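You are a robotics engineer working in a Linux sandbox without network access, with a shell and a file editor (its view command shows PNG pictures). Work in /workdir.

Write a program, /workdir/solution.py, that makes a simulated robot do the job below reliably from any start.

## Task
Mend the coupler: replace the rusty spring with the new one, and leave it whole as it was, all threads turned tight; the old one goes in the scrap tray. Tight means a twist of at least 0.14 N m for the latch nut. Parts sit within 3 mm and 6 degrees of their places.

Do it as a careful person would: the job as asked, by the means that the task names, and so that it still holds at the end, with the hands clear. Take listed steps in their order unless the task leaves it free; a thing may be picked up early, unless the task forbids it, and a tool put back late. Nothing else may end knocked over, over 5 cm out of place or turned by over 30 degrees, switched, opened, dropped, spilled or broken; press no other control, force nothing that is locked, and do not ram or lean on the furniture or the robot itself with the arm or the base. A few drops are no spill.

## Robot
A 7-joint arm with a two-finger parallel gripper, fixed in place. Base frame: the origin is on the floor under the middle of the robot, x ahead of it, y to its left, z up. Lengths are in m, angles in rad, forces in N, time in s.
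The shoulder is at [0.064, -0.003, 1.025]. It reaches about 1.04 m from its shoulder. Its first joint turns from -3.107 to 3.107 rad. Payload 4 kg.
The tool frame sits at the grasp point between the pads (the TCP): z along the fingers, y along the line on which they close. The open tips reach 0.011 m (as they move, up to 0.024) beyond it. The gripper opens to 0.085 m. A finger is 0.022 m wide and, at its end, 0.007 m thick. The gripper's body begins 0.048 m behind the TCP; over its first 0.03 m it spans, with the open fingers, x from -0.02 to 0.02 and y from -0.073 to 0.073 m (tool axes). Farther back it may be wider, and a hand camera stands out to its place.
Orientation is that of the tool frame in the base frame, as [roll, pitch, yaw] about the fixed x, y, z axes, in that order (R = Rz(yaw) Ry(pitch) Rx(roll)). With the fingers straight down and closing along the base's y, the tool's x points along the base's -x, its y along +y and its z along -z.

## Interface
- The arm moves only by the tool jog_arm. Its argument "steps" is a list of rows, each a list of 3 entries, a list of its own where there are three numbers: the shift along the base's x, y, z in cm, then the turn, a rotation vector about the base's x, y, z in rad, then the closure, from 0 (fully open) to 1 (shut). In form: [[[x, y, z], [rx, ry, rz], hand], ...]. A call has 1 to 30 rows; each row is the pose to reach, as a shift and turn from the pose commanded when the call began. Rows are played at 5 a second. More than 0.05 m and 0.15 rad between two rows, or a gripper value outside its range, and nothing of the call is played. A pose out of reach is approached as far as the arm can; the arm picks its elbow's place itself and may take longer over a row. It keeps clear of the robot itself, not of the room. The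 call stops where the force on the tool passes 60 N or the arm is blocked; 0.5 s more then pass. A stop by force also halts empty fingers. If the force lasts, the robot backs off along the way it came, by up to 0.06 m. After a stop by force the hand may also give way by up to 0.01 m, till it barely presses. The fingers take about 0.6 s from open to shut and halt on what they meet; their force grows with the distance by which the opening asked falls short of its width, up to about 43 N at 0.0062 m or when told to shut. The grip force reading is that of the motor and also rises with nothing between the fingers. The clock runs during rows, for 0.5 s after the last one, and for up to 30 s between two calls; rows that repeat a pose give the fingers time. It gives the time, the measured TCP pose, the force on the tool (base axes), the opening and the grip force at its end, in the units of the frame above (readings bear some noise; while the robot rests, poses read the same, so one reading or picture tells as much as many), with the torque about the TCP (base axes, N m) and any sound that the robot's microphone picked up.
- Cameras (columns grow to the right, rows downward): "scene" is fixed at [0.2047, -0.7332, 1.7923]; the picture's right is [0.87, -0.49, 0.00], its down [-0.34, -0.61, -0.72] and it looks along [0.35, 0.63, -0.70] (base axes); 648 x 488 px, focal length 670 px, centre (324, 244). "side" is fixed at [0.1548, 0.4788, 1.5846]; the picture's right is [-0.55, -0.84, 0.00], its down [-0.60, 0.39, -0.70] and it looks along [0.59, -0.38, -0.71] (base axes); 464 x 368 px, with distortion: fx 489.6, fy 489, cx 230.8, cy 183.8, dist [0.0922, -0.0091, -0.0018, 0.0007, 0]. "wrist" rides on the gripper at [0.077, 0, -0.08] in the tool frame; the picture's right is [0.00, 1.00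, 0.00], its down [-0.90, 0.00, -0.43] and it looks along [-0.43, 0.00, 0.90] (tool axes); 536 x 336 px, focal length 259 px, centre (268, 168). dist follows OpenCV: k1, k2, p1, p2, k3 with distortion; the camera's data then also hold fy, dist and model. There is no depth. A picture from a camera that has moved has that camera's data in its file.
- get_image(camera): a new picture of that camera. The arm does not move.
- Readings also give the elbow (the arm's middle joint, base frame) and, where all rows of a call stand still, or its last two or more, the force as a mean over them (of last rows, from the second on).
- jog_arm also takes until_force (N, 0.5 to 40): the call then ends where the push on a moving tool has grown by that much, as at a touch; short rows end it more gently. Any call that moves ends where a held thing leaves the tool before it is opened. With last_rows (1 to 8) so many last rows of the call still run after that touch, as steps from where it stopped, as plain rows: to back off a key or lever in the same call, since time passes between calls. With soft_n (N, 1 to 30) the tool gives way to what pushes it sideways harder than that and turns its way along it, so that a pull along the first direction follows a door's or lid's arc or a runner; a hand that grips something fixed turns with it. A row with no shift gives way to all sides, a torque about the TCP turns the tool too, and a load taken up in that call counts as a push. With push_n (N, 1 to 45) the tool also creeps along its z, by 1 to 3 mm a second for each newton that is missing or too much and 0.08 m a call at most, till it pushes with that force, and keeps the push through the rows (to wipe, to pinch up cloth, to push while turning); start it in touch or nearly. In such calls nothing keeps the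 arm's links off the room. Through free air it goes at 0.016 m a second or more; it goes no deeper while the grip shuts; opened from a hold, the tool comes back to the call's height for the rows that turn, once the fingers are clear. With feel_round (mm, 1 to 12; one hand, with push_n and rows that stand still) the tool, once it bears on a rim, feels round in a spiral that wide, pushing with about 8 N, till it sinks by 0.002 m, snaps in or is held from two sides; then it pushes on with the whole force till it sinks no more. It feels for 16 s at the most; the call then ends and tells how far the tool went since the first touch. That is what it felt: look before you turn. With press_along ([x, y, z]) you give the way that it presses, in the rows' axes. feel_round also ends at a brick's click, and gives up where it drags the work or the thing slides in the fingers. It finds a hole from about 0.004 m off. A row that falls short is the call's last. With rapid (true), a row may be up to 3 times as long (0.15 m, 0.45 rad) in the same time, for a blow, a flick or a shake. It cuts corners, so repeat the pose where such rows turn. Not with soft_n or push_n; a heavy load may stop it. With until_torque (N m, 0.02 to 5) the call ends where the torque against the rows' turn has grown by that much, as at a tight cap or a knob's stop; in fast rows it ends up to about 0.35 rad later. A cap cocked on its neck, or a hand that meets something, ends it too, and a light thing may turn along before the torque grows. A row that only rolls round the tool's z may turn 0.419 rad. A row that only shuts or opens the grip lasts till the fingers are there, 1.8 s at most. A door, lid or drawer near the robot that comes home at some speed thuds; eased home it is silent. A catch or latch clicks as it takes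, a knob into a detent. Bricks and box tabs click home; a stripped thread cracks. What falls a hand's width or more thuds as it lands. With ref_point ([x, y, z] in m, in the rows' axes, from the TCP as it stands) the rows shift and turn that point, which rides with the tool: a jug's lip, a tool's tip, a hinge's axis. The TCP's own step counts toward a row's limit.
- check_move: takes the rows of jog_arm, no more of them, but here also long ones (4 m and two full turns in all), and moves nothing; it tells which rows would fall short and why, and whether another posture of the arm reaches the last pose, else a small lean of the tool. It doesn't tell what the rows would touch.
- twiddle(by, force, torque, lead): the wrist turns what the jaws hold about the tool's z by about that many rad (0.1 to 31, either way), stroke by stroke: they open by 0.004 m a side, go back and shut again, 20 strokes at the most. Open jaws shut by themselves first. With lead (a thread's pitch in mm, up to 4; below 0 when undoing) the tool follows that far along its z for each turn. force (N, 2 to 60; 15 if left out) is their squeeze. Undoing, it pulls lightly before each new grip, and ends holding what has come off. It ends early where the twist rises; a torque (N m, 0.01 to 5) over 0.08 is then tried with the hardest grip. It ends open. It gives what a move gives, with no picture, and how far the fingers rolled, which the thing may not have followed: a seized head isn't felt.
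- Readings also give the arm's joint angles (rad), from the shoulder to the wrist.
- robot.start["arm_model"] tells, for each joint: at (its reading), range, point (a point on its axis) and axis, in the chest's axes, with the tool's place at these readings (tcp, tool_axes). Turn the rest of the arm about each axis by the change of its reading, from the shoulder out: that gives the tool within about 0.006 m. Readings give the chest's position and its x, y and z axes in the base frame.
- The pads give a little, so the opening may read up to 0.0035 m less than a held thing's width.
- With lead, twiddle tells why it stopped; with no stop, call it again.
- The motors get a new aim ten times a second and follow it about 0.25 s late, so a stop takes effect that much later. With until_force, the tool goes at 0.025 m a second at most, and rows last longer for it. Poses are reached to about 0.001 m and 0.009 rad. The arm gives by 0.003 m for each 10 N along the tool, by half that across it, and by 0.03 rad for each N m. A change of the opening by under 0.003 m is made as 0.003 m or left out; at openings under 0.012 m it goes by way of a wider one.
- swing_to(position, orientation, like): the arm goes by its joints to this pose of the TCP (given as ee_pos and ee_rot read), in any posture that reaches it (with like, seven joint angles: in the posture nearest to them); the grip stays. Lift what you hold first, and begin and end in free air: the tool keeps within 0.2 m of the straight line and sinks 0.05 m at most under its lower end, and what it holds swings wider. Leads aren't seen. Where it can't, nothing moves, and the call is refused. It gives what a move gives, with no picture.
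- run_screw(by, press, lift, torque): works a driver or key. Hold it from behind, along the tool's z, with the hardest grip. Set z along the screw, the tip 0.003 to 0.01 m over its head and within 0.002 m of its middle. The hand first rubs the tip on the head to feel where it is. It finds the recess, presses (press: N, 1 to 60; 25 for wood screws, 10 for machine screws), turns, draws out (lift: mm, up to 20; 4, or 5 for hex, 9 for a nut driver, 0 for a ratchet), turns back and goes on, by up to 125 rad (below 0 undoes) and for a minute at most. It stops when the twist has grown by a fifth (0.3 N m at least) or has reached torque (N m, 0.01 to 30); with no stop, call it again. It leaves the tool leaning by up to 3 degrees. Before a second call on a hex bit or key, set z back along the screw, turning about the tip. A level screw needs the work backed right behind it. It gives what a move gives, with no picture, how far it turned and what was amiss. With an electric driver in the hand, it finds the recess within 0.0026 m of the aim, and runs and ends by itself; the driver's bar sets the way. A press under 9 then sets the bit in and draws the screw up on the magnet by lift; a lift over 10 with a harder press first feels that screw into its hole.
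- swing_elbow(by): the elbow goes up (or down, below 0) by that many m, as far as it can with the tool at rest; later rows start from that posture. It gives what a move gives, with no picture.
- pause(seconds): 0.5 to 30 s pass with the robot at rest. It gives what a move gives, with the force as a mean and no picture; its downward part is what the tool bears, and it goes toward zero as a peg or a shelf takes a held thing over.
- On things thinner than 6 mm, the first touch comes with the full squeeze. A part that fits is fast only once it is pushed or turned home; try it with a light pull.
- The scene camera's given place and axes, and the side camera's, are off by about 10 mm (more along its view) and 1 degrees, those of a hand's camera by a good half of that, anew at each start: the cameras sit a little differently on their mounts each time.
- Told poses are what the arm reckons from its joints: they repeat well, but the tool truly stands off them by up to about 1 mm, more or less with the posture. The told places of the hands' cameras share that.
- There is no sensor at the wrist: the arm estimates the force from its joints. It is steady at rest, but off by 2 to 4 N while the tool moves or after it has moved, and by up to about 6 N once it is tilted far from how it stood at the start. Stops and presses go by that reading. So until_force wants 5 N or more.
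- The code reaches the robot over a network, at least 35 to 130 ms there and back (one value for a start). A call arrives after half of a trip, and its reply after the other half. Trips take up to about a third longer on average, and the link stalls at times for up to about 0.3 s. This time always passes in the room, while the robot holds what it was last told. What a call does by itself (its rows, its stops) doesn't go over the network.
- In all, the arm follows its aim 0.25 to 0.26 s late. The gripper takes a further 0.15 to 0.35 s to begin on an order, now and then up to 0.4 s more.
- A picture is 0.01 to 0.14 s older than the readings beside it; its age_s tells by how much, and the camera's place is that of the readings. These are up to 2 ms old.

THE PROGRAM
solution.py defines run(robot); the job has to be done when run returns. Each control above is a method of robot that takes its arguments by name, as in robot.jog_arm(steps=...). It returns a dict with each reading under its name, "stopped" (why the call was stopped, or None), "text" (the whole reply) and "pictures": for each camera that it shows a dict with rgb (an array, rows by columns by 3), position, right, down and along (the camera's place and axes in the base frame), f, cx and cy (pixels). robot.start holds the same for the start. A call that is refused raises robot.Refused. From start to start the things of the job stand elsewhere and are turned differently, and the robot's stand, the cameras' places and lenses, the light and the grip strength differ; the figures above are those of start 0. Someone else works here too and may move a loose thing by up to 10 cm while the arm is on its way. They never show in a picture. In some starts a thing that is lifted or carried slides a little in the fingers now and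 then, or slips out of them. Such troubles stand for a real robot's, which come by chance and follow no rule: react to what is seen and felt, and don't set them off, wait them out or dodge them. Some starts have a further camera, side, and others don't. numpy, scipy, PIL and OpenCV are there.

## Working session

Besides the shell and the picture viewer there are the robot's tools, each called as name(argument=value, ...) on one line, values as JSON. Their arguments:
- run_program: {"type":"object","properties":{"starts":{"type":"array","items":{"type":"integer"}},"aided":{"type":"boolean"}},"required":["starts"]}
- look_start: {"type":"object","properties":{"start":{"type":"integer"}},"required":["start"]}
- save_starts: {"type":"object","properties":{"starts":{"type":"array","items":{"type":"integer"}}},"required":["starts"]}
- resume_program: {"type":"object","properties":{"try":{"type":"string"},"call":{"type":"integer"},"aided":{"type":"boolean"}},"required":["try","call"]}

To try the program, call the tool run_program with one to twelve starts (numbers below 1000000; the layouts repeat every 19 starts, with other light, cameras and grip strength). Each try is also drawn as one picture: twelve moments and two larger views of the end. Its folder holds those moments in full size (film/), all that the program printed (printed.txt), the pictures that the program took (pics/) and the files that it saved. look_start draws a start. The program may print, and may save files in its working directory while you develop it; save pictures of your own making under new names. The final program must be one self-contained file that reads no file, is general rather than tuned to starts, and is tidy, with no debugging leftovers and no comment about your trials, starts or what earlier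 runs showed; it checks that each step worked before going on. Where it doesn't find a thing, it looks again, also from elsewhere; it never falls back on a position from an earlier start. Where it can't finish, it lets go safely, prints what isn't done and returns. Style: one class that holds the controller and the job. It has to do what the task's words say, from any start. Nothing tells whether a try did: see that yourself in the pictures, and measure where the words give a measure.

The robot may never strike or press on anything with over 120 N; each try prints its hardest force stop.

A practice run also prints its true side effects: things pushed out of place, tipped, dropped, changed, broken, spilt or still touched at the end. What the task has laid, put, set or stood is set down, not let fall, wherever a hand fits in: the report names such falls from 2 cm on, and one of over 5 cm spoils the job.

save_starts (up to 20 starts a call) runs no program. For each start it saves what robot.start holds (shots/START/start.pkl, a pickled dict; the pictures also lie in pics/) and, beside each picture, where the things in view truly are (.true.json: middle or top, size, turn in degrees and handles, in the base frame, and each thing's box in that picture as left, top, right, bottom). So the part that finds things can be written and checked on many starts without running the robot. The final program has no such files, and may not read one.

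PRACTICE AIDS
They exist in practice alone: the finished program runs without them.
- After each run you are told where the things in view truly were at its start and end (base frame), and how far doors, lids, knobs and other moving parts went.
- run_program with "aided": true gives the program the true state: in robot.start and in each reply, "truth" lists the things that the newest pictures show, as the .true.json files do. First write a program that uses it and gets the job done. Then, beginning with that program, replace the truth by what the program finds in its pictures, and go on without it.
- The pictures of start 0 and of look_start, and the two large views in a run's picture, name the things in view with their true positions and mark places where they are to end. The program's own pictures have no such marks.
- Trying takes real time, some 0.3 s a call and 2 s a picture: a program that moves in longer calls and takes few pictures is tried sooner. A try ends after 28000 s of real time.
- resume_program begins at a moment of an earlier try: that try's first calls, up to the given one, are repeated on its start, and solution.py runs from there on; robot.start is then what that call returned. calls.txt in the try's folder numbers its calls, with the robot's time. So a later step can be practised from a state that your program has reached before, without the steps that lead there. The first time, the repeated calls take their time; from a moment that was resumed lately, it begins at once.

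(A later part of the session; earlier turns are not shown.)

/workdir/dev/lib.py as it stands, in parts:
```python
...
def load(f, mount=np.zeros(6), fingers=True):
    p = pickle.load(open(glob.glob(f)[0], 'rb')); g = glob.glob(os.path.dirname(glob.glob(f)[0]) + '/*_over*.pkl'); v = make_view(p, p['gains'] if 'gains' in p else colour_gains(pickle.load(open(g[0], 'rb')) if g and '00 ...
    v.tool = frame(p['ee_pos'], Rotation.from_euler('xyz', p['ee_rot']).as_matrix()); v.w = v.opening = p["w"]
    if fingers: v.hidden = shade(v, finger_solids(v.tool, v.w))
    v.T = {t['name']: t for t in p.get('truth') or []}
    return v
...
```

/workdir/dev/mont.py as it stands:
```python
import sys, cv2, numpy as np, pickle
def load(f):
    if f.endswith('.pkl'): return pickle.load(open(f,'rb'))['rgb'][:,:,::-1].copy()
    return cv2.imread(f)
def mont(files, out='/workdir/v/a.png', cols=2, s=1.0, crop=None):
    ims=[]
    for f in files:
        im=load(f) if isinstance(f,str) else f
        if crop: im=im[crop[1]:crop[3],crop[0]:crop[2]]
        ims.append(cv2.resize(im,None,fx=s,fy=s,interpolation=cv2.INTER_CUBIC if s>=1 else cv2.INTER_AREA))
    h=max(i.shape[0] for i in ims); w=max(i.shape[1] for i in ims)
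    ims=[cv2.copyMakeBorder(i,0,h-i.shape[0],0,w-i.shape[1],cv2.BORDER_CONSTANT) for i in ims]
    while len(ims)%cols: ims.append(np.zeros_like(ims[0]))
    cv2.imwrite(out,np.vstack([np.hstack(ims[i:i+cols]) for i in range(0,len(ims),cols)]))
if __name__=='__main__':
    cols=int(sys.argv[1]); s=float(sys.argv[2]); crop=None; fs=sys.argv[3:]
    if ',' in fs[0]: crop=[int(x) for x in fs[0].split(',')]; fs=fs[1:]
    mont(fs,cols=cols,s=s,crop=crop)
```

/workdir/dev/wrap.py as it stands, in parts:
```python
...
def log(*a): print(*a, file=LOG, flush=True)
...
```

```bash
cd /workdir; cat > dev/sm.sh <<'EOF'
#!/bin/bash
# short log: sm.sh run from to
awk -v a=$2 -v b=$3 '/^ *[0-9]+\.[0-9] /{t=$1+0} t>=a && t<=b' /workdir/runs/$1/log.txt | grep -v "pic \|rise<\|grip<\|moved latch washer" | sed -E 's/ q [-0-9. ]{15,20}/ /; s/ +/ /g; s/stopped in row/st/; s/the force on the tool changed by/F/; s/array//' | cut -c1-${W:-160}
EOF
chmod +x dev/sm.sh; grep -n "^!!\|^==" runs/027_start111/log.txt | cut -c1-100; dev/sm.sh 027_start111 280 440
```

```text
2:== find_coupler
20:== remove_nut
53:!! INJECT nut [-4.2 29.8 40.3]
56:!! the nut slipped out of the fingers
68:== remove_clamp
77:!! INJECT clamp [16.9 33.4 40.6]
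81:!! the clamp slipped out of the fingers
97:== scrap_old_spring
116:!! INJECT clamp [ 3.4 15.1 58.4]
119:!! the clamp slipped out of the fingers
152:!! the arm was held up (out of reach)
156:!! the arm was held up (out of reach)
160:!! the arm was held up (out of reach)
188:!! the arm was held up (stopped in row 12: the arm was blocked (upper arm on something outside);
235:!! the arm was held up (stopped in row 12: the arm was blocked (upper arm on something outside);
254:!! the washer has left its place on the clamp
279:!! the arm was held up (out of reach)
 281.4 turn_nut<remove_nut [669.7 26.9 880.9] az -169 lean 0 F [0.6, 1.5, 1.7] w 19.2/22.9N 12 it has come off its thread and is still held
 283.1 lift_off<remove_nut [669.6 26.8 882.5] az -169 lean 0 F [0.8, 1.0, 1.5] w 19.2/22.8N IN [ 0.7 0.3 21.5] 0
 284.1 lift_off<remove_nut [669.7 26.6 897. ] az -169 lean 0 F [-0.9, 1.2, 0.4] w 19.2/23.0N IN [-0.2 0.3 21. ] 0
!! INJECT nut [-4.2 29.8 40.3]
 286.8 set_down<put_aside [626.5 35.9 897. ] az 146 lean 0 F [-0.5, 1.2, 0.5] w 20.4/0.1N IN [ 28.6 -14.8 149.9] 180
 288.0 set_down<put_aside [626.5 35.9 897.1] az 146 lean 0 F [-0.4, 1.2, 0.6] w 0.0/16.3N IN [ 28.6 -14.8 150. ] 180
!! the nut slipped out of the fingers
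 292.1 look_at_stud<trace [670.1 27.2 895.9] az 71 lean 0 F [-3.2, 1.9, 1.7] w 12.0/0.1N 
 295.3 seek<locate [620.1 17.2 896.5] az 71 lean 0 F [-1.0, 0.4, 1.9] w 60.5/0.1N 
 sight nut 0.76 [ -13.7 75.2 -110. ] up-1 0.75 [ -13.7 75.2 -110. ] up-1 0.37 [-240.2 -15. -103.5] up0 true (([ -13.6, 75.1, -109.4]), 180)
 297.9 seek<locate [588.1 20.3 896.2] az 71 lean 0 F [0.8, 0.7, 0.7] w 60.5/0.1N 
 sight nut 0.84 [ -13.2 75.2 -110. ] up-1 0.36 [ 6.1 17.8 -60. ] up-1 0.35 [-37.3 6.2 -11.5] up0 true (([ -13.6, 75.1, -109.4]), 180)
 settle nut [ -13.2 75.2 -103. ] yaw 19.2
== remove_clamp
 302.1 pick<take_from_stud [670.9 27.3 894.2] az 71 lean 0 F [-1.3, 1.6, 1.3] w 50.4/0.1N 
 304.7 pick<take_from_stud [670.2 27.2 847. ] az 71 lean 0 F [0.5, 2.6, 1.8] w 50.4/0.1N 
 309.1 lift_off<take_from_stud [670.5 27.7 880.7] az 71 lean 0 F [-0.7, 1.2, -0.4] w 37.9/23.2N IN [-10.3 -0.1 17.7] 0
 310.3 lift_off<take_from_stud [670.4 26.9 897.6] az 71 lean 0 F [-0.2, 1.0, -0.5] w 37.9/22.9N IN [-10.5 0. 17.6] 0
!! INJECT clamp [16.9 33.4 40.6]
 312.5 set_down<put_aside [592.1 108.2 897.1] az 71 lean 0 F [0.9, 2.2, 1.9] w 39.6/0.1N heard: thud IN [-51. 85.2 88.2] 90
 313.9 set_down<put_aside [592.2 108.1 897. ] az 71 lean 0 F [0.9, 2.2, 1.9] w 0.0/19.0N IN [-50.9 85.1 88.1] 90
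!! the clamp slipped out of the fingers
 316.6 look_at_stud<trace [670. 27. 895.7] az 71 lean 0 F [-0.3, 1.8, 1.3] w 12.0/0.0N 
 319.7 seek_clamp<seek_clamp [585.4 89.5 896.7] az 71 lean 0 F [-0.3, 1.1, 0.7] w 60.5/0.0N 
 322.6 seek_clamp<seek_clamp [630.5 38.5 896.3] az 71 lean 0 F [0.5, 2.2, 1.4] w 85.2/0.1N 
 324.1 seek_clamp<seek_clamp [716. 9.3 896.7] az 71 lean 0 F [-0.3, 0.9, 1.3] w 85.2/0.0N 
 325.5 seek_clamp<seek_clamp [657.8 -19.5 896.8] az 71 lean 0 F [0.1, 0.4, 1.1] w 85.2/0.2N 
 clamp err [-0.3 1. 3.9] tilt 89/90 yaw 74/74
 settle clamp [ 10.6 10.4 -43.9] yaw 3.6
== scrap_old_spring
 327.4 seek_clamp<seek_clamp [651.8 23.3 896.2] az 71 lean 0 F [-1.0, 0.2, 2.7] w 85.2/0.1N 
 328.8 seek_clamp<seek_clamp [612.6 39.9 896.5] az 71 lean 0 F [1.1, 1.3, 0.4] w 85.2/0.1N 
 330.4 seek_clamp<seek_clamp [697.6 11.2 895.8] az 71 lean 0 F [0.1, 1.1, 0.1] w 85.2/0.1N 
 331.8 seek_clamp<seek_clamp [639.9 -17.4 896.9] az 71 lean 0 F [0.3, 1.0, -0.4] w 85.2/0.1N 
 clamp err [0.8 1.5 6.7] tilt 87/90 yaw 75/74
 settle clamp [ 10.6 21.5 -41.7] yaw 3.9
 plan az -86 tilt 0.00 side 0 room 1.9
 337.9 take<gather [658.8 38.8 894.4] az -15 lean 4 F [-1.2, 0.0, 1.2] w 76.3/0.1N 
 close clamp [0.8 1.5 6.7]
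 plan az -86 tilt 0.00 side 0 room 1.9
 340.6 pick<take [658.7 38.7 894.4] az -15 lean 4 F [-1.2, 0.0, 1.2] w 66.5/0.2N 
 343.4 pick<take [657.1 35.7 840.4] az -15 lean 4 F [0.0, 2.5, 2.4] w 66.5/0.0N 
!! INJECT clamp [ 3.4 15.1 58.4]
 352.4 set_down<put_aside [653. 42.1 915.2] az -10 lean 1 F [0.5, 0.2, 2.0] w 57.6/0.0N IN [ 5.6 -14. 105.9] 90
 354.0 set_down<put_aside [653. 42.1 915. ] az -11 lean 1 F [0.5, 0.1, 2.0] w 0.0/17.6N IN [ 5.6 -14. 105.7] 90
!! the clamp slipped out of the fingers
 358.3 look_at_stud<trace [670.7 26.9 895.8] az 71 lean 0 F [1.5, 1.9, 3.5] w 12.0/0.0N 
 361.0 seek_clamp<seek_clamp [645.8 23. 896.7] az 71 lean 0 F [-0.2, 1.3, -0.1] w 60.5/0.0N 
 363.7 seek_clamp<seek_clamp [618.1 62.8 896.6] az 71 lean 0 F [-0.3, 1.0, 0.4] w 85.2/0.1N 
 365.2 seek_clamp<seek_clamp [703.1 33.5 895.4] az 71 lean 0 F [-0.3, 1.0, 0.3] w 85.2/0.0N 
 366.6 seek_clamp<seek_clamp [645. 6.1 896.9] az 71 lean 0 F [0.2, 1.3, 0.0] w 85.2/0.1N 
 clamp err [0.7 0.8 4. ] tilt 88/90 yaw -115/64
 settle clamp [ 11.7 13.9 -43.3] yaw 174.4
 368.2 seek_clamp<seek_clamp [648.6 25.9 896.5] az 71 lean 0 F [0.3, -1.0, 2.6] w 85.2/0.1N 
 369.6 seek_clamp<seek_clamp [616.5 62.2 896.5] az 71 lean 0 F [0.5, 1.4, 0.4] w 85.2/0.0N 
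 371.2 seek_clamp<seek_clamp [701.4 31.9 896.4] az 71 lean 0 F [-2.2, 1.3, -0.4] w 85.2/0.0N 
 372.6 seek_clamp<seek_clamp [643.7 5.1 896.8] az 71 lean 0 F [0.0, 1.8, 3.1] w 85.2/0.1N 
 clamp err [0.9 0.7 4.7] tilt 89/90 yaw -115/64
 settle clamp [ 11.7 13.6 -42.6] yaw 174.5
 plan False
 377.9 drag<take [660.2 55.8 863.9] az 71 lean 12 F [1.1, 0.2, -0.5] w 0.0/18.4N 
 380.3 feel_down<drag [660.5 55.6 853.3] az 71 lean 11 F [-0.4, -0.3, 2.2] w 0.0/17.6N st 8: F
 moved ball clamp [0.659, 0.053, 0.809] -> [0.696, 0.107, 0.809] 64.0 90
 383.5 drag<take [697.9 111.6 853.2] az 70 lean 11 F [-3.5, -0.4, 11.7] w 0.0/13.4N 
!! the arm was held up (out of reach)
 387.4 look_at_stud<trace [697.3 108.9 865.2] az 70 lean 11 F [-0.2, -0.2, -1.4] w 12.0/0.1N 
!! the arm was held up (out of reach)
 390.3 look_at_stud<trace [697.2 105. 886.3] az 69 lean 11 F [-0.7, 0.6, -0.8] w 24.0/0.1N 
!! the arm was held up (out of reach)
 394.0 look_at_stud<trace [670.1 26.9 896.4] az 71 lean 0 F [-0.6, 1.1, 2.3] w 36.0/0.0N 
 396.8 seek_clamp<seek_clamp [693.2 94.6 896. ] az 71 lean 0 F [-0.3, 2.8, 1.2] w 60.0/0.0N 
 399.6 seek_clamp<seek_clamp [652.7 116.3 896.5] az 71 lean 0 F [1.2, 0.8, 1.8] w 84.7/0.1N 
 401.2 seek_clamp<seek_clamp [737.5 87. 896.8] az 71 lean 0 F [-0.4, 0.4, 1.7] w 84.7/0.0N 
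 402.7 seek_clamp<seek_clamp [680. 58.8 896.6] az 71 lean 0 F [0.0, 2.6, 1.5] w 84.7/0.1N 
 clamp err [0.5 1.3 3.2] tilt 89/90 yaw -115/64
 settle clamp [ 75.2 -2.9 -43.9] yaw 174.0
 plan az 84 tilt -0.00 side -0 room 12.7
 408.4 take<gather [697.8 111.4 894.1] az 155 lean 2 F [0.9, 0.7, 3.1] w 76.1/0.0N 
 close clamp [0.5 1.3 3.2]
 plan az 84 tilt -0.00 side -0 room 12.7
 410.7 pick<take [697.8 111.3 894.3] az 155 lean 2 F [0.9, 0.8, 3.0] w 66.0/0.0N 
 414.1 pick<take [698.6 108.4 834.6] az 155 lean 2 F [-0.5, 1.6, 3.3] w 66.0/0.0N 
 415.1 pick<take [697.9 107. 840.1] az 155 lean 2 F [0.4, 1.1, 0.0] w 66.0/0.0N 
 moved coupler leaflet [0.398, 0.055, 0.873] -> [0.404, 0.041, 0.886] 84.0 3
 425.6 set_down<put_aside [633.3 151. 929.8] az 125 lean 26 F [1.3, 1.8, 0.0] w 55.2/22.5N st 12: the arm was blocked (upper arm IN [ 1. 0.5 31.6] 68
!! the arm was held up (st 12: the arm was blocked (upper arm on something outside); the commanded pose is now the measured one)
 moved coupler leaflet [0.404, 0.041, 0.886] -> [0.407, 0.035, 0.886] 82.0 3
 432.7 set_down<put_aside [627.4 157.2 937.8] az 122 lean 29 F [0.4, 2.6, -0.9] w 55.2/22.6N st 3: the arm was blocked (upper arm o IN [ 1.9 0.6 31.6] 66
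 moved coupler leaflet [0.407, 0.035, 0.886] -> [0.41, 0.029, 0.886] 80.0 3
 439.8 set_down<put_aside [622.7 162.1 945.9] az 120 lean 31 F [0.0, -0.2, -0.8] w 55.2/22.4N st 3: the arm was blocked (upper arm o IN [ 1.7 -0.2 30.9] 64
 moved coupler leaflet [0.41, 0.029, 0.886] -> [0.413, 0.023, 0.885] 79.0 3
```

View /workdir/runs/027_start111/film.png

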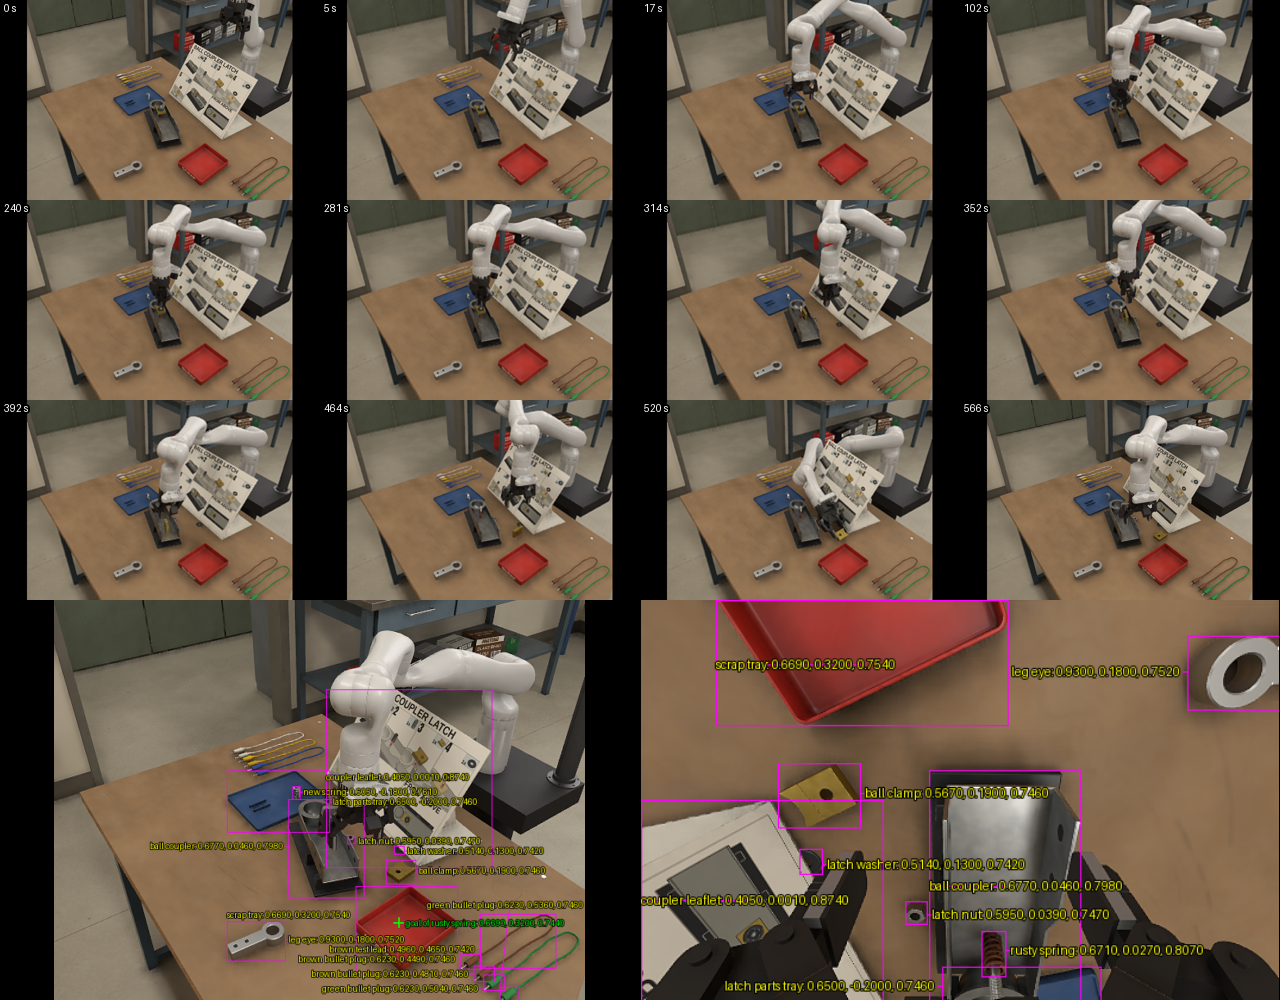

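```bash
cd /workdir && awk '/^ *[0-9]+\.[0-9] /{t=$1+0} t>=366 && t<=570' runs/027_start111/log.txt | grep -v "pic \|grip<\|moved\|settle\|err\|close" | sed -E 's/ +/ /g; s/F \[[^]]*\] //; s/IN .*//; s/stopped in row/st/' | cut -c1-130 | grep -v "seek_clamp" | head -60; python3 - <<'EOF'
import pickle
s=pickle.load(open('/workdir/shots/0/start.pkl','rb'))
print(s.keys()); 
for j in s['arm_model']['joints'] if 'joints' in s['arm_model'] else [s['arm_model']]: print(j)
print({k:v for k,v in s['arm_model'].items() if k!='joints'})
EOF
```

```text
 plan False
 377.9 drag<take [660.2 55.8 863.9] az 71 lean 12 w 0.0/18.4N q 1.9 1.2 1.7 0.6 
 380.3 feel_down<drag [660.5 55.6 853.3] az 71 lean 11 w 0.0/17.6N q 1.9 1.2 1.6 0.6 st 8: the force on the tool changed by
 383.5 drag<take [697.9 111.6 853.2] az 70 lean 11 w 0.0/13.4N q 2.0 1.2 1.7 0.6 
 384.3 rise<drag [697.9 111.7 853.2] az 70 lean 11 w 0.0/13.4N q 1.7 1.4 1.8 0.6 
!! the arm was held up (out of reach)
 386.6 rise<let_go [697.9 110.3 855. ] az 70 lean 11 w 12.0/0.1N q 1.7 1.4 1.8 0.6 
 387.4 look_at_stud<trace [697.3 108.9 865.2] az 70 lean 11 w 12.0/0.1N q 1.7 1.4 1.8 0.6 
!! the arm was held up (out of reach)
 389.5 rise<let_go [697.9 107.3 875.1] az 70 lean 11 w 24.0/0.0N q 1.7 1.4 1.8 0.6 
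 390.3 look_at_stud<trace [697.2 105. 886.3] az 69 lean 11 w 24.0/0.1N q 1.7 1.4 1.9 0.6 
!! the arm was held up (out of reach)
 392.5 rise<let_go [697.3 103.1 895.4] az 69 lean 11 w 36.0/0.1N q 1.7 1.4 1.9 0.6 
 394.0 look_at_stud<trace [670.1 26.9 896.4] az 71 lean 0 w 36.0/0.0N q 1.6 1.3 1.7 0.6 
 plan az 84 tilt -0.00 side -0 room 12.7
 408.4 take<gather [697.8 111.4 894.1] az 155 lean 2 w 76.1/0.0N q 1.6 1.4 1.8 2.0 
 plan az 84 tilt -0.00 side -0 room 12.7
 410.7 pick<take [697.8 111.3 894.3] az 155 lean 2 w 66.0/0.0N q 1.6 1.4 1.8 2.0 
 414.1 pick<take [698.6 108.4 834.6] az 155 lean 2 w 66.0/0.0N q 1.6 1.5 1.7 2.0 
 415.1 pick<take [697.9 107. 840.1] az 155 lean 2 w 66.0/0.0N q 1.6 1.5 1.7 2.0 
 425.6 set_down<put_aside [633.3 151. 929.8] az 125 lean 26 w 55.2/22.5N q 1.3 1.2 1.6 1.4 st 12: the arm was blocked (upper arm 
!! the arm was held up (st 12: the arm was blocked (upper arm on something outside); the commanded pose is now the measured one)
 432.7 set_down<put_aside [627.4 157.2 937.8] az 122 lean 29 w 55.2/22.6N q 1.3 1.1 1.5 1.3 st 3: the arm was blocked (upper arm o
 439.8 set_down<put_aside [622.7 162.1 945.9] az 120 lean 31 w 55.2/22.4N q 1.3 1.1 1.5 1.2 st 3: the arm was blocked (upper arm o
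 446.1 set_down<put_aside [617.9 166. 952.4] az 119 lean 32 w 55.2/22.5N q 1.3 1.1 1.5 1.2 st 2: the arm was blocked (upper arm o 
 449.6 feel_down<let_go [620.8 166.8 934.2] az 120 lean 31 w 55.2/23.1N q 1.3 1.1 1.4 1.2 st 11: the arm was blocked (upper arm 
 454.9 look_at_stud<trace [670.1 26.9 896.6] az 71 lean 0 w 79.2/0.0N q 1.7 1.2 1.6 0.6 
 plan az 25 tilt 0.00 side -0 room 31.0
 475.0 take<gather [569.2 172.7 817.7] az 95 lean 1 w 76.3/0.0N q 1.7 1.3 1.4 0.5 
 plan az 25 tilt 0.00 side -0 room 31.0
 477.9 pick<take [569.2 172.8 818. ] az 95 lean 1 w 66.5/0.1N q 1.7 1.3 1.4 0.5 
 480.3 pick<take [569.8 172.9 775.9] az 96 lean 1 w 66.5/0.0N q 1.8 1.3 1.4 0.5 
 491.8 set_down<put_aside [571. 176.1 917. ] az 95 lean 34 w 54.5/23.2N q 1.4 1.0 1.2 0.8 st 12: the arm was blocked (upper arm 
!! the arm was held up (st 12: the arm was blocked (upper arm on something outside); the commanded pose is now the measured one)
 500.1 set_down<put_aside [572.4 176.9 924.1] az 95 lean 39 w 54.5/23.2N q 1.4 0.9 1.2 0.8 st 3: the arm was blocked (upper arm o 
 507.5 set_down<put_aside [573.3 175.1 926.5] az 95 lean 44 w 54.5/22.8N q 1.4 0.9 1.1 0.9 st 3: the arm was blocked (upper arm o 
 515.7 set_down<put_aside [566.8 178.2 802.7] az 93 lean 57 w 54.5/22.3N q 1.5 0.9 1.1 1.1 
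 517.5 set_down<put_aside [567.2 178.8 776.9] az 94 lean 57 w 54.5/22.5N q 1.5 1.0 1.0 1.1 
 519.7 feel_down<set_down [567.4 178.7 764.2] az 93 lean 57 w 54.5/22.3N q 1.5 1.0 1.0 1.2 st 8: the force on the tool changed by 
 522.5 rise<release [566.9 179. 897.1] az 93 lean 57 w 66.7/0.0N q 1.4 0.8 1.1 1.0 
 526.6 look_at_stud<trace [670.3 27.2 896.7] az 71 lean 0 w 78.7/0.0N q 1.8 1.1 1.6 0.7 
!! the washer has left its place on the clamp
 533.2 look_at_stud<trace [669.7 26.3 895.3] az 71 lean 0 w 72.7/0.1N q 1.8 1.1 1.6 0.6 
 536.5 seek<locate [570.6 172.8 896.2] az 71 lean 0 w 60.7/0.0N q 1.8 1.0 1.4 0.2 
 sight washer 0.35 [ 126.5 142.7 -103.5] up1 0.31 [ 204.6 137.2 -115.5] up1 0.30 [ 118. 134. -103.5] up1 true (array([ 45.7, 181.5
 539.6 seek<locate [683.7 64.3 896.5] az 71 lean 0 w 85.2/0.2N q 1.8 1.1 1.6 0.6 
 sight washer 0.38 [ 123.4 140.6 -103.5] up1 0.31 [-66.4 0.5 -56.5] up1 0.26 [ 114.4 130.4 -103.5] up1 true (array([ 45.7, 181.5, 
 541.2 seek<locate [647.3 -39.2 896.8] az 71 lean 0 w 85.2/0.1N q 1.8 1.1 1.5 0.7 
 sight washer 0.59 [-58.2 -5.4 -56.5] up1 0.58 [-58.1 -5.5 -56.5] up1 0.52 [-57.7 5. -56.5] up1 true (array([ 45.7, 181.5, -114.4]
 542.9 seek<locate [ 610.5 -143.2 896.9] az 71 lean 0 w 85.2/0.2N q 1.8 1.1 1.5 0.8 
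 sight washer 0.40 [-438.1 113.1 -115.5] up1 0.28 [-70.7 1. -56.5] up1 0.24 [-102. -38.5 -104.5] up1 true (array([ 45.7, 181.5, -1
 544.8 seek<locate [568.8 10.3 896.7] az 71 lean 0 w 85.2/0.1N q 1.8 1.0 1.4 0.5 
 sight washer 0.47 [-59.6 -7.5 -56.5] up1 0.46 [-58.7 -8.5 -56.5] up1 0.44 [-59.2 -7.1 -56.5] up1 true (array([ 45.7, 181.5, -114.
 546.8 seek<locate [621.9 160.6 895.7] az 71 lean 0 w 85.2/0.0N q 1.8 1.0 1.5 0.4 
 sight washer 0.52 [-71.5 -3.1 -56.5] up1 0.36 [ 125.6 141.4 -103.5] up1 0.35 [ 202.8 140.2 -115.5] up1 true (array([ 45.7, 181.5,
 548.7 seek<locate [697.3 179.7 896.1] az 71 lean 0 w 85.2/0.1N q 1.7 1.3 1.7 0.6 
!! the arm was held up (out of reach)
 550.5 look_at_stud<trace [670.5 26.7 897.1] az 71 lean 0 w 85.2/0.1N q 1.6 1.2 1.7 0.6 
 553.7 seek<locate [570.6 172.7 896.3] az 71 lean 0 w 60.5/0.0N q 1.6 1.2 1.6 0.1 
 sight washer 0.39 [ 125.7 142.3 -103.5] up1 0.32 [139.1 -12.4 -65.5] up1 0.30 [ 203.4 138.2 -115.5] up1 true (array([ 45.7, 181.5
dict_keys(['stopped', 'text', 'time_s', 'ee_pos', 'ee_rot', 'force', 'ft_torque', 'gripper_width', 'finger_force', 'joint angles', 'elbow', 'chest position', 'chest axes', 'pictures', 'arm_model'])
{'at': [0.94335, 0.06231, -0.03927, 1.49295, 0.00035, 1.58616, 2.15601], 'range': [[-3.05433, 3.05433], [-2.19911, 2.19911], [-3.05433, 3.05433], [0.03491, 2.53073], [-3.05433, 3.05433], [-2.04204, 2.04204], [-3.05433, 3.05433]], 'point': [[0.06, 0.0, -0.1284], [0.0644, -0.0032, 0.0], [0.0772, 0.0037, 0.21], [0.0796, 0.0178, 0.42], [0.1899, 0.1948, 0.4232], [0.2486, 0.283, 0.4249], [0.2482, 0.2833, 0.2574]], 'axis': [[0.0, 0.0, 1.0], [-0.8096, 0.587, 0.0], [-0.0366, -0.0504, -0.9981], [-0.8319, 0.5549, 0.0024], [-0.5549, -0.8318, -0.0156], [-0.8319, 0.5549, 0.0021], [0.0016, -0.0013, 1.0]], 'slides': [False, False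, False, False, False, False, False], 'tcp': [0.2479, 0.2835, 0.1154], 'tool_axes': [[-1.0, 0.0031, 0.0016], [0.0031, 1.0, 0.0013], [-0.0016, 0.0013, -1.0]]}
{'at': [0.94335, 0.06231, -0.03927, 1.49295, 0.00035, 1.58616, 2.15601], 'range': [[-3.05433, 3.05433], [-2.19911, 2.19911], [-3.05433, 3.05433], [0.03491, 2.53073], [-3.05433, 3.05433], [-2.04204, 2.04204], [-3.05433, 3.05433]], 'point': [[0.06, 0.0, -0.1284], [0.0644, -0.0032, 0.0], [0.0772, 0.0037, 0.21], [0.0796, 0.0178, 0.42], [0.1899, 0.1948, 0.4232], [0.2486, 0.283, 0.4249], [0.2482, 0.2833, 0.2574]], 'axis': [[0.0, 0.0, 1.0], [-0.8096, 0.587, 0.0], [-0.0366, -0.0504, -0.9981], [-0.8319, 0.5549, 0.0024], [-0.5549, -0.8318, -0.0156], [-0.8319, 0.5549, 0.0021], [0.0016, -0.0013, 1.0]], 'slides': [False, False, False, False, False, False, False], 'tcp': [0.2479, 0.2835, 0.1154], 'tool_axes': [[-1.0, 0.0031, 0.0016], [0.0031, 1.0, 0.0013], [-0.0016, 0.0013, -1.0]]}
```

```bash
cd /workdir && awk '/^ *[0-9]+\.[0-9] /{t=$1+0} t>=0 && t<=372' runs/027_start111/log.txt | grep -E "^ *[0-9]+\.[0-9] " | grep -v "grip<" | sed -E 's/ +/ /g; s/F \[[^]]*\] w [^ ]* //; s/IN .*//; s/stopped in row.*//; s/<[a-z_]*//; s/\[[^]]*\] //' | awk '{k=$8" "$9; if (k!=p) print; p=k}' | cut -c1-80 | tr '\n' '|'; echo; for f in runs/02[4-7]*/log.txt; do echo -n "${f:5:13} "; grep -oE " q [-0-9.]+" $f | awk '{v=$2<0?-$2:$2; if(v>m)m=v} END{printf "%.1f; ", m}'; done
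```

```text
 0.0 __init__ az -180 lean 0 q 1.3 0.3 1.7 2.5 | 5.3 overview az 26 lean 22 q 2.4 0.3 1.1 0.1 | 8.7 overview az 2 lean 25 q 2.3 -0.0 0.9 0.1 | 12.0 measure_stud az 70 lean 0 q 2.3 0.6 1.5 0.9 | 14.5 measure_stud az 70 lean 0 q 2.3 0.7 1.3 0.8 | 30.6 turn_nut az 100 lean 0 q 2.2 0.8 1.3 1.3 | 101.8 turn_nut az -169 lean 0 q 1.6 1.3 1.7 2.7 -14.137 | 254.9 look_at_stud az 71 lean 0 q 1.8 1.1 1.6 0.6 | 259.5 turn_nut az 101 lean 0 q 1.7 1.2 1.6 1.1 | 281.4 turn_nut az -169 lean 0 q 1.6 1.3 1.7 2.7 -4.712 it has come off its thre| 286.8 set_down az 146 lean 0 q 1.6 1.2 1.6 1.8 | 292.1 look_at_stud az 71 lean 0 q 1.8 1.1 1.6 0.7 | 297.9 seek az 71 lean 0 q 1.8 1.0 1.5 0.5 | 302.1 pick az 71 lean 0 q 1.8 1.1 1.6 0.7 | 304.7 pick az 71 lean 0 q 1.9 1.1 1.5 0.6 | 309.1 lift_off az 71 lean 0 q 1.8 1.1 1.5 0.6 | 312.5 set_down az 71 lean 0 q 1.8 1.0 1.5 0.3 heard: thud | 316.6 look_at_stud az 71 lean 0 q 1.8 1.1 1.6 0.6 | 319.7 seek_clamp az 71 lean 0 q 1.8 1.0 1.5 0.3 | 322.6 seek_clamp az 71 lean 0 q 1.8 1.1 1.5 0.5 | 328.8 seek_clamp az 71 lean 0 q 1.8 1.0 1.5 0.5 | 330.4 seek_clamp az 71 lean 0 q 1.8 1.1 1.6 0.8 | 337.9 take az -15 lean 4 q 2.1 0.9 1.5 -0.8 | 352.4 set_down az -10 lean 1 q 2.0 0.9 1.5 -0.7 | 358.3 look_at_stud az 71 lean 0 q 1.8 1.1 1.6 0.6 | 369.6 seek_clamp az 71 lean 0 q 1.8 1.0 1.5 0.5 | 371.2 seek_clamp az 71 lean 0 q 1.8 1.1 1.6 0.7 |
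024_start2/lo 0.8; 024_start44/l 0.9; 024_start58/l 0.7; 024_start66/l 0.7; 026_start105/ 0.8; 026_start108/ 1.7; 026_start109/ 0.7; 026_start99/l 0.7; 027_start102/ 0.7; 027_start111/ 2.4; 027_start112/ 0.8; 027_start113/ 0.9; 
```

```bash
cd /workdir && python3 - <<'EOF'
import pickle,glob,numpy as np
np.set_printoptions(precision=2,suppress=True,linewidth=200)
for k in list(range(0,39))+list(range(900,920)):
    s=pickle.load(open('shots/%d/start.pkl'%k,'rb'))
    q=np.array(s['joint angles'])
    if k<19 or abs(q[2])>.3: print(k,k%19,q,np.array(s['ee_pos']),np.array(s['elbow']),np.array(s['chest position'])[2])
EOF
head -3 runs/026_start108/log.txt | cut -c1-150; head -3 runs/027_start111/log.txt | cut -c1-150
```

```text
0 0 [ 0.94  0.06 -0.04  1.49  0.    1.59  2.15] [0.25 0.28 1.14] [0.08 0.02 1.45] 1.0249
1 1 [-0.83  0.56 -1.47  1.4   0.56  1.66  2.58] [0.46 0.   1.11] [ 0.2  -0.17  1.38] 1.0246
2 2 [ 1.19  0.08 -0.    1.48  0.    1.58  1.95] [0.19 0.32 1.14] [0.08 0.03 1.44] 1.0248
3 3 [ 1.07  0.23 -0.04  1.48  0.01  1.44  2.03] [0.24 0.36 1.08] [0.11 0.08 1.44] 1.0249
4 4 [-0.8   0.17  0.03  1.43 -0.01  1.54 -2.31] [ 0.32 -0.28  1.12] [ 0.1  -0.05  1.44] 1.0248
5 5 [-0.34  0.3  -0.81  1.43  0.22  1.5   2.69] [0.45 0.1  1.1 ] [ 0.17 -0.05  1.43] 1.0247
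6 6 [ 0.43  0.45 -0.27  1.16  0.12  1.54  2.46] [0.47 0.27 1.09] [0.23 0.07 1.4 ] 1.0248
7 7 [-0.64  0.25  0.14  1.55 -0.04  1.34 -2.35] [ 0.36 -0.28  1.05] [ 0.14 -0.07  1.43] 1.0247
8 8 [-0.06  0.47  0.64  1.31 -0.28  1.45 -2.46] [ 0.5  -0.21  1.05] [ 0.25 -0.02  1.4 ] 1.0248
9 9 [ 0.29  0.47 -0.41  1.25  0.18  1.46  2.46] [0.48 0.25 1.06] [0.24 0.05 1.4 ] 1.025
10 10 [-1.6   0.35  0.36  1.35 -0.12  1.46 -1.18] [-0.06 -0.44  1.08] [ 0.05 -0.15  1.42] 1.0246
11 11 [-0.94  0.66 -1.54  1.57  0.66  1.55  2.54] [ 0.45 -0.03  1.05] [ 0.2  -0.21  1.36] 1.0248
12 12 [-1.52  0.4   0.39  1.38 -0.15  1.39 -1.23] [-0.04 -0.46  1.04] [ 0.06 -0.17  1.41] 1.0247
13 13 [ 0.75  0.04 -0.02  1.56  0.    1.54  2.37] [0.3  0.23 1.12] [0.08 0.01 1.44] 1.025
14 14 [-0.6   0.47 -1.31  1.41  0.46  1.6   2.48] [0.45 0.09 1.1 ] [ 0.21 -0.11  1.4 ] 1.0247
15 15 [-0.06  0.23  0.54  1.41 -0.12  1.53 -2.55] [ 0.42 -0.18  1.11] [ 0.16 -0.01  1.43] 1.0248
16 16 [ 0.92  0.06 -0.01  1.52 -0.    1.57  2.21] [0.26 0.27 1.13] [0.08 0.02 1.44] 1.0248
17 17 [1.03 0.28 0.   1.44 0.   1.43 2.11] [0.28 0.36 1.07] [0.12 0.1  1.43] 1.0248
18 18 [ 0.5   0.24 -0.18  1.34  0.04  1.57  2.46] [0.39 0.25 1.12] [0.15 0.04 1.43] 1.0249
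23 4 [ 0.07  0.23  0.55  1.5  -0.12  1.45 -2.66] [ 0.44 -0.14  1.09] [0.16 0.   1.43] 1.0247
25 6 [-0.01  0.25  0.67  1.46 -0.15  1.48 -2.47] [ 0.42 -0.2   1.09] [ 0.17 -0.01  1.43] 1.025
28 9 [-0.74  0.72 -1.5   1.41  0.72  1.64  2.47] [0.5  0.01 1.06] [ 0.25 -0.19  1.35] 1.0248
29 10 [-0.48  0.25  0.37  1.28 -0.09  1.62 -2.31] [ 0.37 -0.28  1.14] [ 0.15 -0.05  1.43] 1.0247
30 11 [-0.1   0.24  0.58  1.42 -0.13  1.52 -2.46] [ 0.41 -0.21  1.11] [ 0.16 -0.02  1.43] 1.0246
32 13 [-0.13  0.33 -0.78  1.54  0.23  1.37  2.48] [0.43 0.17 1.05] [ 0.19 -0.02  1.42] 1.0247
34 15 [-0.87  0.24  0.4   1.39 -0.09  1.53 -1.88] [ 0.22 -0.38  1.11] [ 0.12 -0.08  1.43] 1.0247
35 16 [ 2.01 -0.23  1.38  1.55  0.23  1.63  2.52] [0.36 0.11 1.15] [ 0.11 -0.08  1.44] 1.0248
36 17 [ 0.82  0.55  1.63  1.45 -0.55  1.71 -2.4 ] [ 0.46 -0.05  1.11] [0.22 0.15 1.38] 1.0247
904 11 [-0.12  0.23  0.5   1.39 -0.11  1.55 -2.53] [ 0.42 -0.19  1.12] [ 0.16 -0.02  1.43] 1.0246
905 12 [-0.04  0.29  0.67  1.43 -0.18  1.49 -2.44] [ 0.43 -0.21  1.09] [ 0.18 -0.01  1.43] 1.0247
907 14 [-0.39  0.46  0.41  1.29 -0.18  1.43 -2.35] [ 0.46 -0.3   1.05] [ 0.23 -0.08  1.4 ] 1.0248
909 16 [-0.26  0.23  0.41  1.31 -0.09  1.63 -2.49] [ 0.41 -0.22  1.14] [ 0.15 -0.03  1.43] 1.0248
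910 17 [ 0.19  0.31  0.58  1.51 -0.17  1.37 -2.74] [ 0.48 -0.09  1.05] [0.19 0.02 1.42] 1.0249
912 0 [-0.1   0.3  -0.75  1.43  0.2   1.5   2.49] [0.42 0.18 1.1 ] [ 0.18 -0.02  1.43] 1.0248
914 2 [ 0.38  0.47 -0.31  1.28  0.14  1.42  2.46] [0.47 0.27 1.04] [0.24 0.06 1.4 ] 1.0248
915 3 [ 2.17 -0.43  1.27  1.57  0.42  1.7   2.27] [0.36 0.11 1.14] [ 0.17 -0.14  1.41] 1.0249
916 4 [ 0.23  0.23  0.54  1.37 -0.12  1.57 -2.84] [ 0.46 -0.07  1.13] [0.16 0.02 1.43] 1.0249
918 6 [ 0.74  0.54  1.64  1.38 -0.55  1.77 -2.35] [ 0.45 -0.08  1.13] [0.23 0.14 1.38] 1.0249
   0.0 __init__ [ 459.8   -6.2 1043.8] az -180 lean 0 F [0.1, -0.1, 0.0] w 85.2/0.0N q 1.6 -0.6 1.6 -2.4  
== find_coupler
   1.1 rise<find_coupler [ 460.1   -5.9 1100.1] az -180 lean 0 F [0.8, 0.8, 0.2] w 85.2/0.1N q 1.7 -0.6 1.7 -2.5  
   0.0 __init__ [ 362.3  102.9 1147.9] az -180 lean 0 F [-0.1, -0.2, 0.0] w 85.2/0.1N q 1.3 0.3 1.7 2.5  
== find_coupler
   5.3 overview<find_coupler [ 593.5   60.2 1097.1] az 26 lean 22 F [-0.3, 0.1, 1.6] w 85.2/0.0N q 2.4 0.3 1.1 0.1  
```

```bash
cd /workdir && dev/sm.sh 027_start102 236 420 | grep -v "pick<\|lift_off\|set_down" | head -40; ls runs/027_start102/*.pkl | tail -8; python3 dev/mont.py 2 1.2 $(ls runs/027_start102/*.pkl | tail -4)
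```

```text
 251.1 turn_nut<remove_nut [ 495.1 -494.2 879.4] az 123 lean 1 F [-0.1, 0.0, 0.5] w 18.7/43.8N 142 it has come off its thread and is still held
 moved latch nut [0.496, -0.495, 0.86] -> [0.496, -0.495, 0.855] 93.0 0
 253.2 feel_down<remove_nut [ 495.7 -494.8 871.1] az 123 lean 1 F [0.1, -0.6, 2.2] w 18.7/2.3N st 6: F
 255.1 remove_nut [ 494.8 -493.7 864.8] az 123 lean 1 F [0.3, 0.0, -0.8] w 32.0/0.1N 
 moved latch nut [0.497, -0.497, 0.864] -> [0.496, -0.495, 0.855] 94.0 0
 264.2 look_at_stud<trace [ 495.5 -493.5 896.7] az 43 lean 0 F [1.2, -0.4, 1.2] w 30.7/0.2N 
 settle nut [-0. 0. -8.5] yaw 8.2
 268.9 turn_nut<remove_nut [ 495.4 -494.6 874.9] az 73 lean 0 F [0.7, 0.5, -0.3] w 31.7/0.0N 
 moved latch nut [0.496, -0.495, 0.855] -> [0.496, -0.494, 0.861] -90.0 0
 296.3 turn_nut<remove_nut [ 496. -494.1 880.6] az 121 lean 0 F [-2.2, -0.2, -1.1] w 19.2/43.5N 032 it has come off its thread and is still held
!! INJECT nut [ 0.2 11.9 40. ]
!! the nut slipped out of the fingers
 304.7 look_at_stud<trace [ 496. -494.5 896.4] az 43 lean 0 F [-0.2, 0.4, 1.9] w 12.0/0.0N 
 307.0 seek<locate [ 457.1 -481.3 896.2] az 43 lean 0 F [2.1, 1.2, -0.7] w 60.3/0.0N 
 sight nut 0.68 [-20.2 25.2 -60. ] up-1 0.43 [ 19.2 -18.4 -57.5] up0 0.42 [-48.1 26.5 -51. ] up-1 true (([ -6.6, 29.7, -29.4]), 154)
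 309.7 seek<locate [ 449.1 -503.9 895.9] az 43 lean 0 F [-0.5, 1.3, -1.0] w 60.3/0.1N 
 sight nut 0.77 [-15.8 27.5 -60. ] up-1 0.43 [-37.7 4.2 -11.5] up0 0.42 [-37.9 4.2 -11.5] up0 true (([ -6.6, 29.7, -29.4]), 154)
 settle nut [-15.8 27.5 -53. ] yaw 62.2
== remove_clamp
 moved latch nut [0.471, -0.477, 0.827] -> [0.473, -0.479, 0.822] -152.0 119
 moved latch nut [0.473, -0.479, 0.821] -> [0.472, -0.499, 0.8] -116.0 90
== scrap_old_spring
 338.8 seek<locate [ 451.1 -498.8 896.4] az 43 lean 0 F [-0.8, 0.7, 0.1] w 50.7/0.0N 
 sight nut 0.60 [-21.3 13.1 -57.5] up0 0.47 [-59.2 7.5 -51. ] up-1 0.43 [-58.3 9.1 -48.5] up0 true (([-20.8, 12.8, -56.4]), 90)
 341.2 seek<locate [ 456.9 -512.9 896.3] az 43 lean 0 F [-1.2, 1.8, -2.4] w 50.7/0.2N 
 sight nut 0.68 [-19.7 13.2 -57.5] up0 0.51 [-61. 3.5 -51. ] up-1 0.37 [-55.8 7.5 -48.5] up0 true (([-20.8, 12.8, -56.4]), 90)
 settle nut [-17.6 6.5 -57.5] yaw -162.8
 plan False
 344.7 seek_clamp<seek_clamp [ 345.3 -491.6 896.7] az 43 lean 0 F [1.6, 0.0, -0.7] w 50.7/0.0N 
 clamp err [-0.8 1. -0.6] tilt 0/0 yaw -25/-25
 settle clamp [ -88.9 105.9 -117. ] yaw -67.5
 plan az -67 tilt 0.00 side 0 room 14.0
 349.1 take<gather [ 359. -477. 789.7] az -25 lean 0 F [0.6, -0.3, 0.5] w 59.5/0.0N 
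 close clamp [-1.3 0.6 -0.6]
 plan az -68 tilt 0.00 side 0 room 14.0
 368.5 seek_clamp<seek_clamp [ 361.2 -476.2 897.2] az 43 lean 0 F [-0.1, 0.2, 0.5] w 50.4/0.0N 
 clamp err [ 0.1 -0.4 -0.6] tilt 0/0 yaw -25/-25
 settle clamp [ -65.2 103.8 -117. ] yaw -67.8
 369.9 seek<locate [ 457.8 -511.4 896.4] az 43 lean 0 F [1.5, 1.6, -0.2] w 50.4/0.1N 
 sight nut 0.63 [-19.4 13.2 -57.5] up0 0.59 [-20.9 12.4 -57.5] up0 0.49 [-58.4 4.5 -48.5] up0 true (([-20.8, 12.8, -56.4]), 90)
runs/027_start102/011_seek_clamp.pkl
runs/027_start102/012_look_closely.pkl
runs/027_start102/013_seek_clamp.pkl
runs/027_start102/014_seek.pkl
runs/027_start102/015_scrap_place.pkl
runs/027_start102/016_seek.pkl
runs/027_start102/017_seek.pkl
runs/027_start102/018_seek.pkl
```

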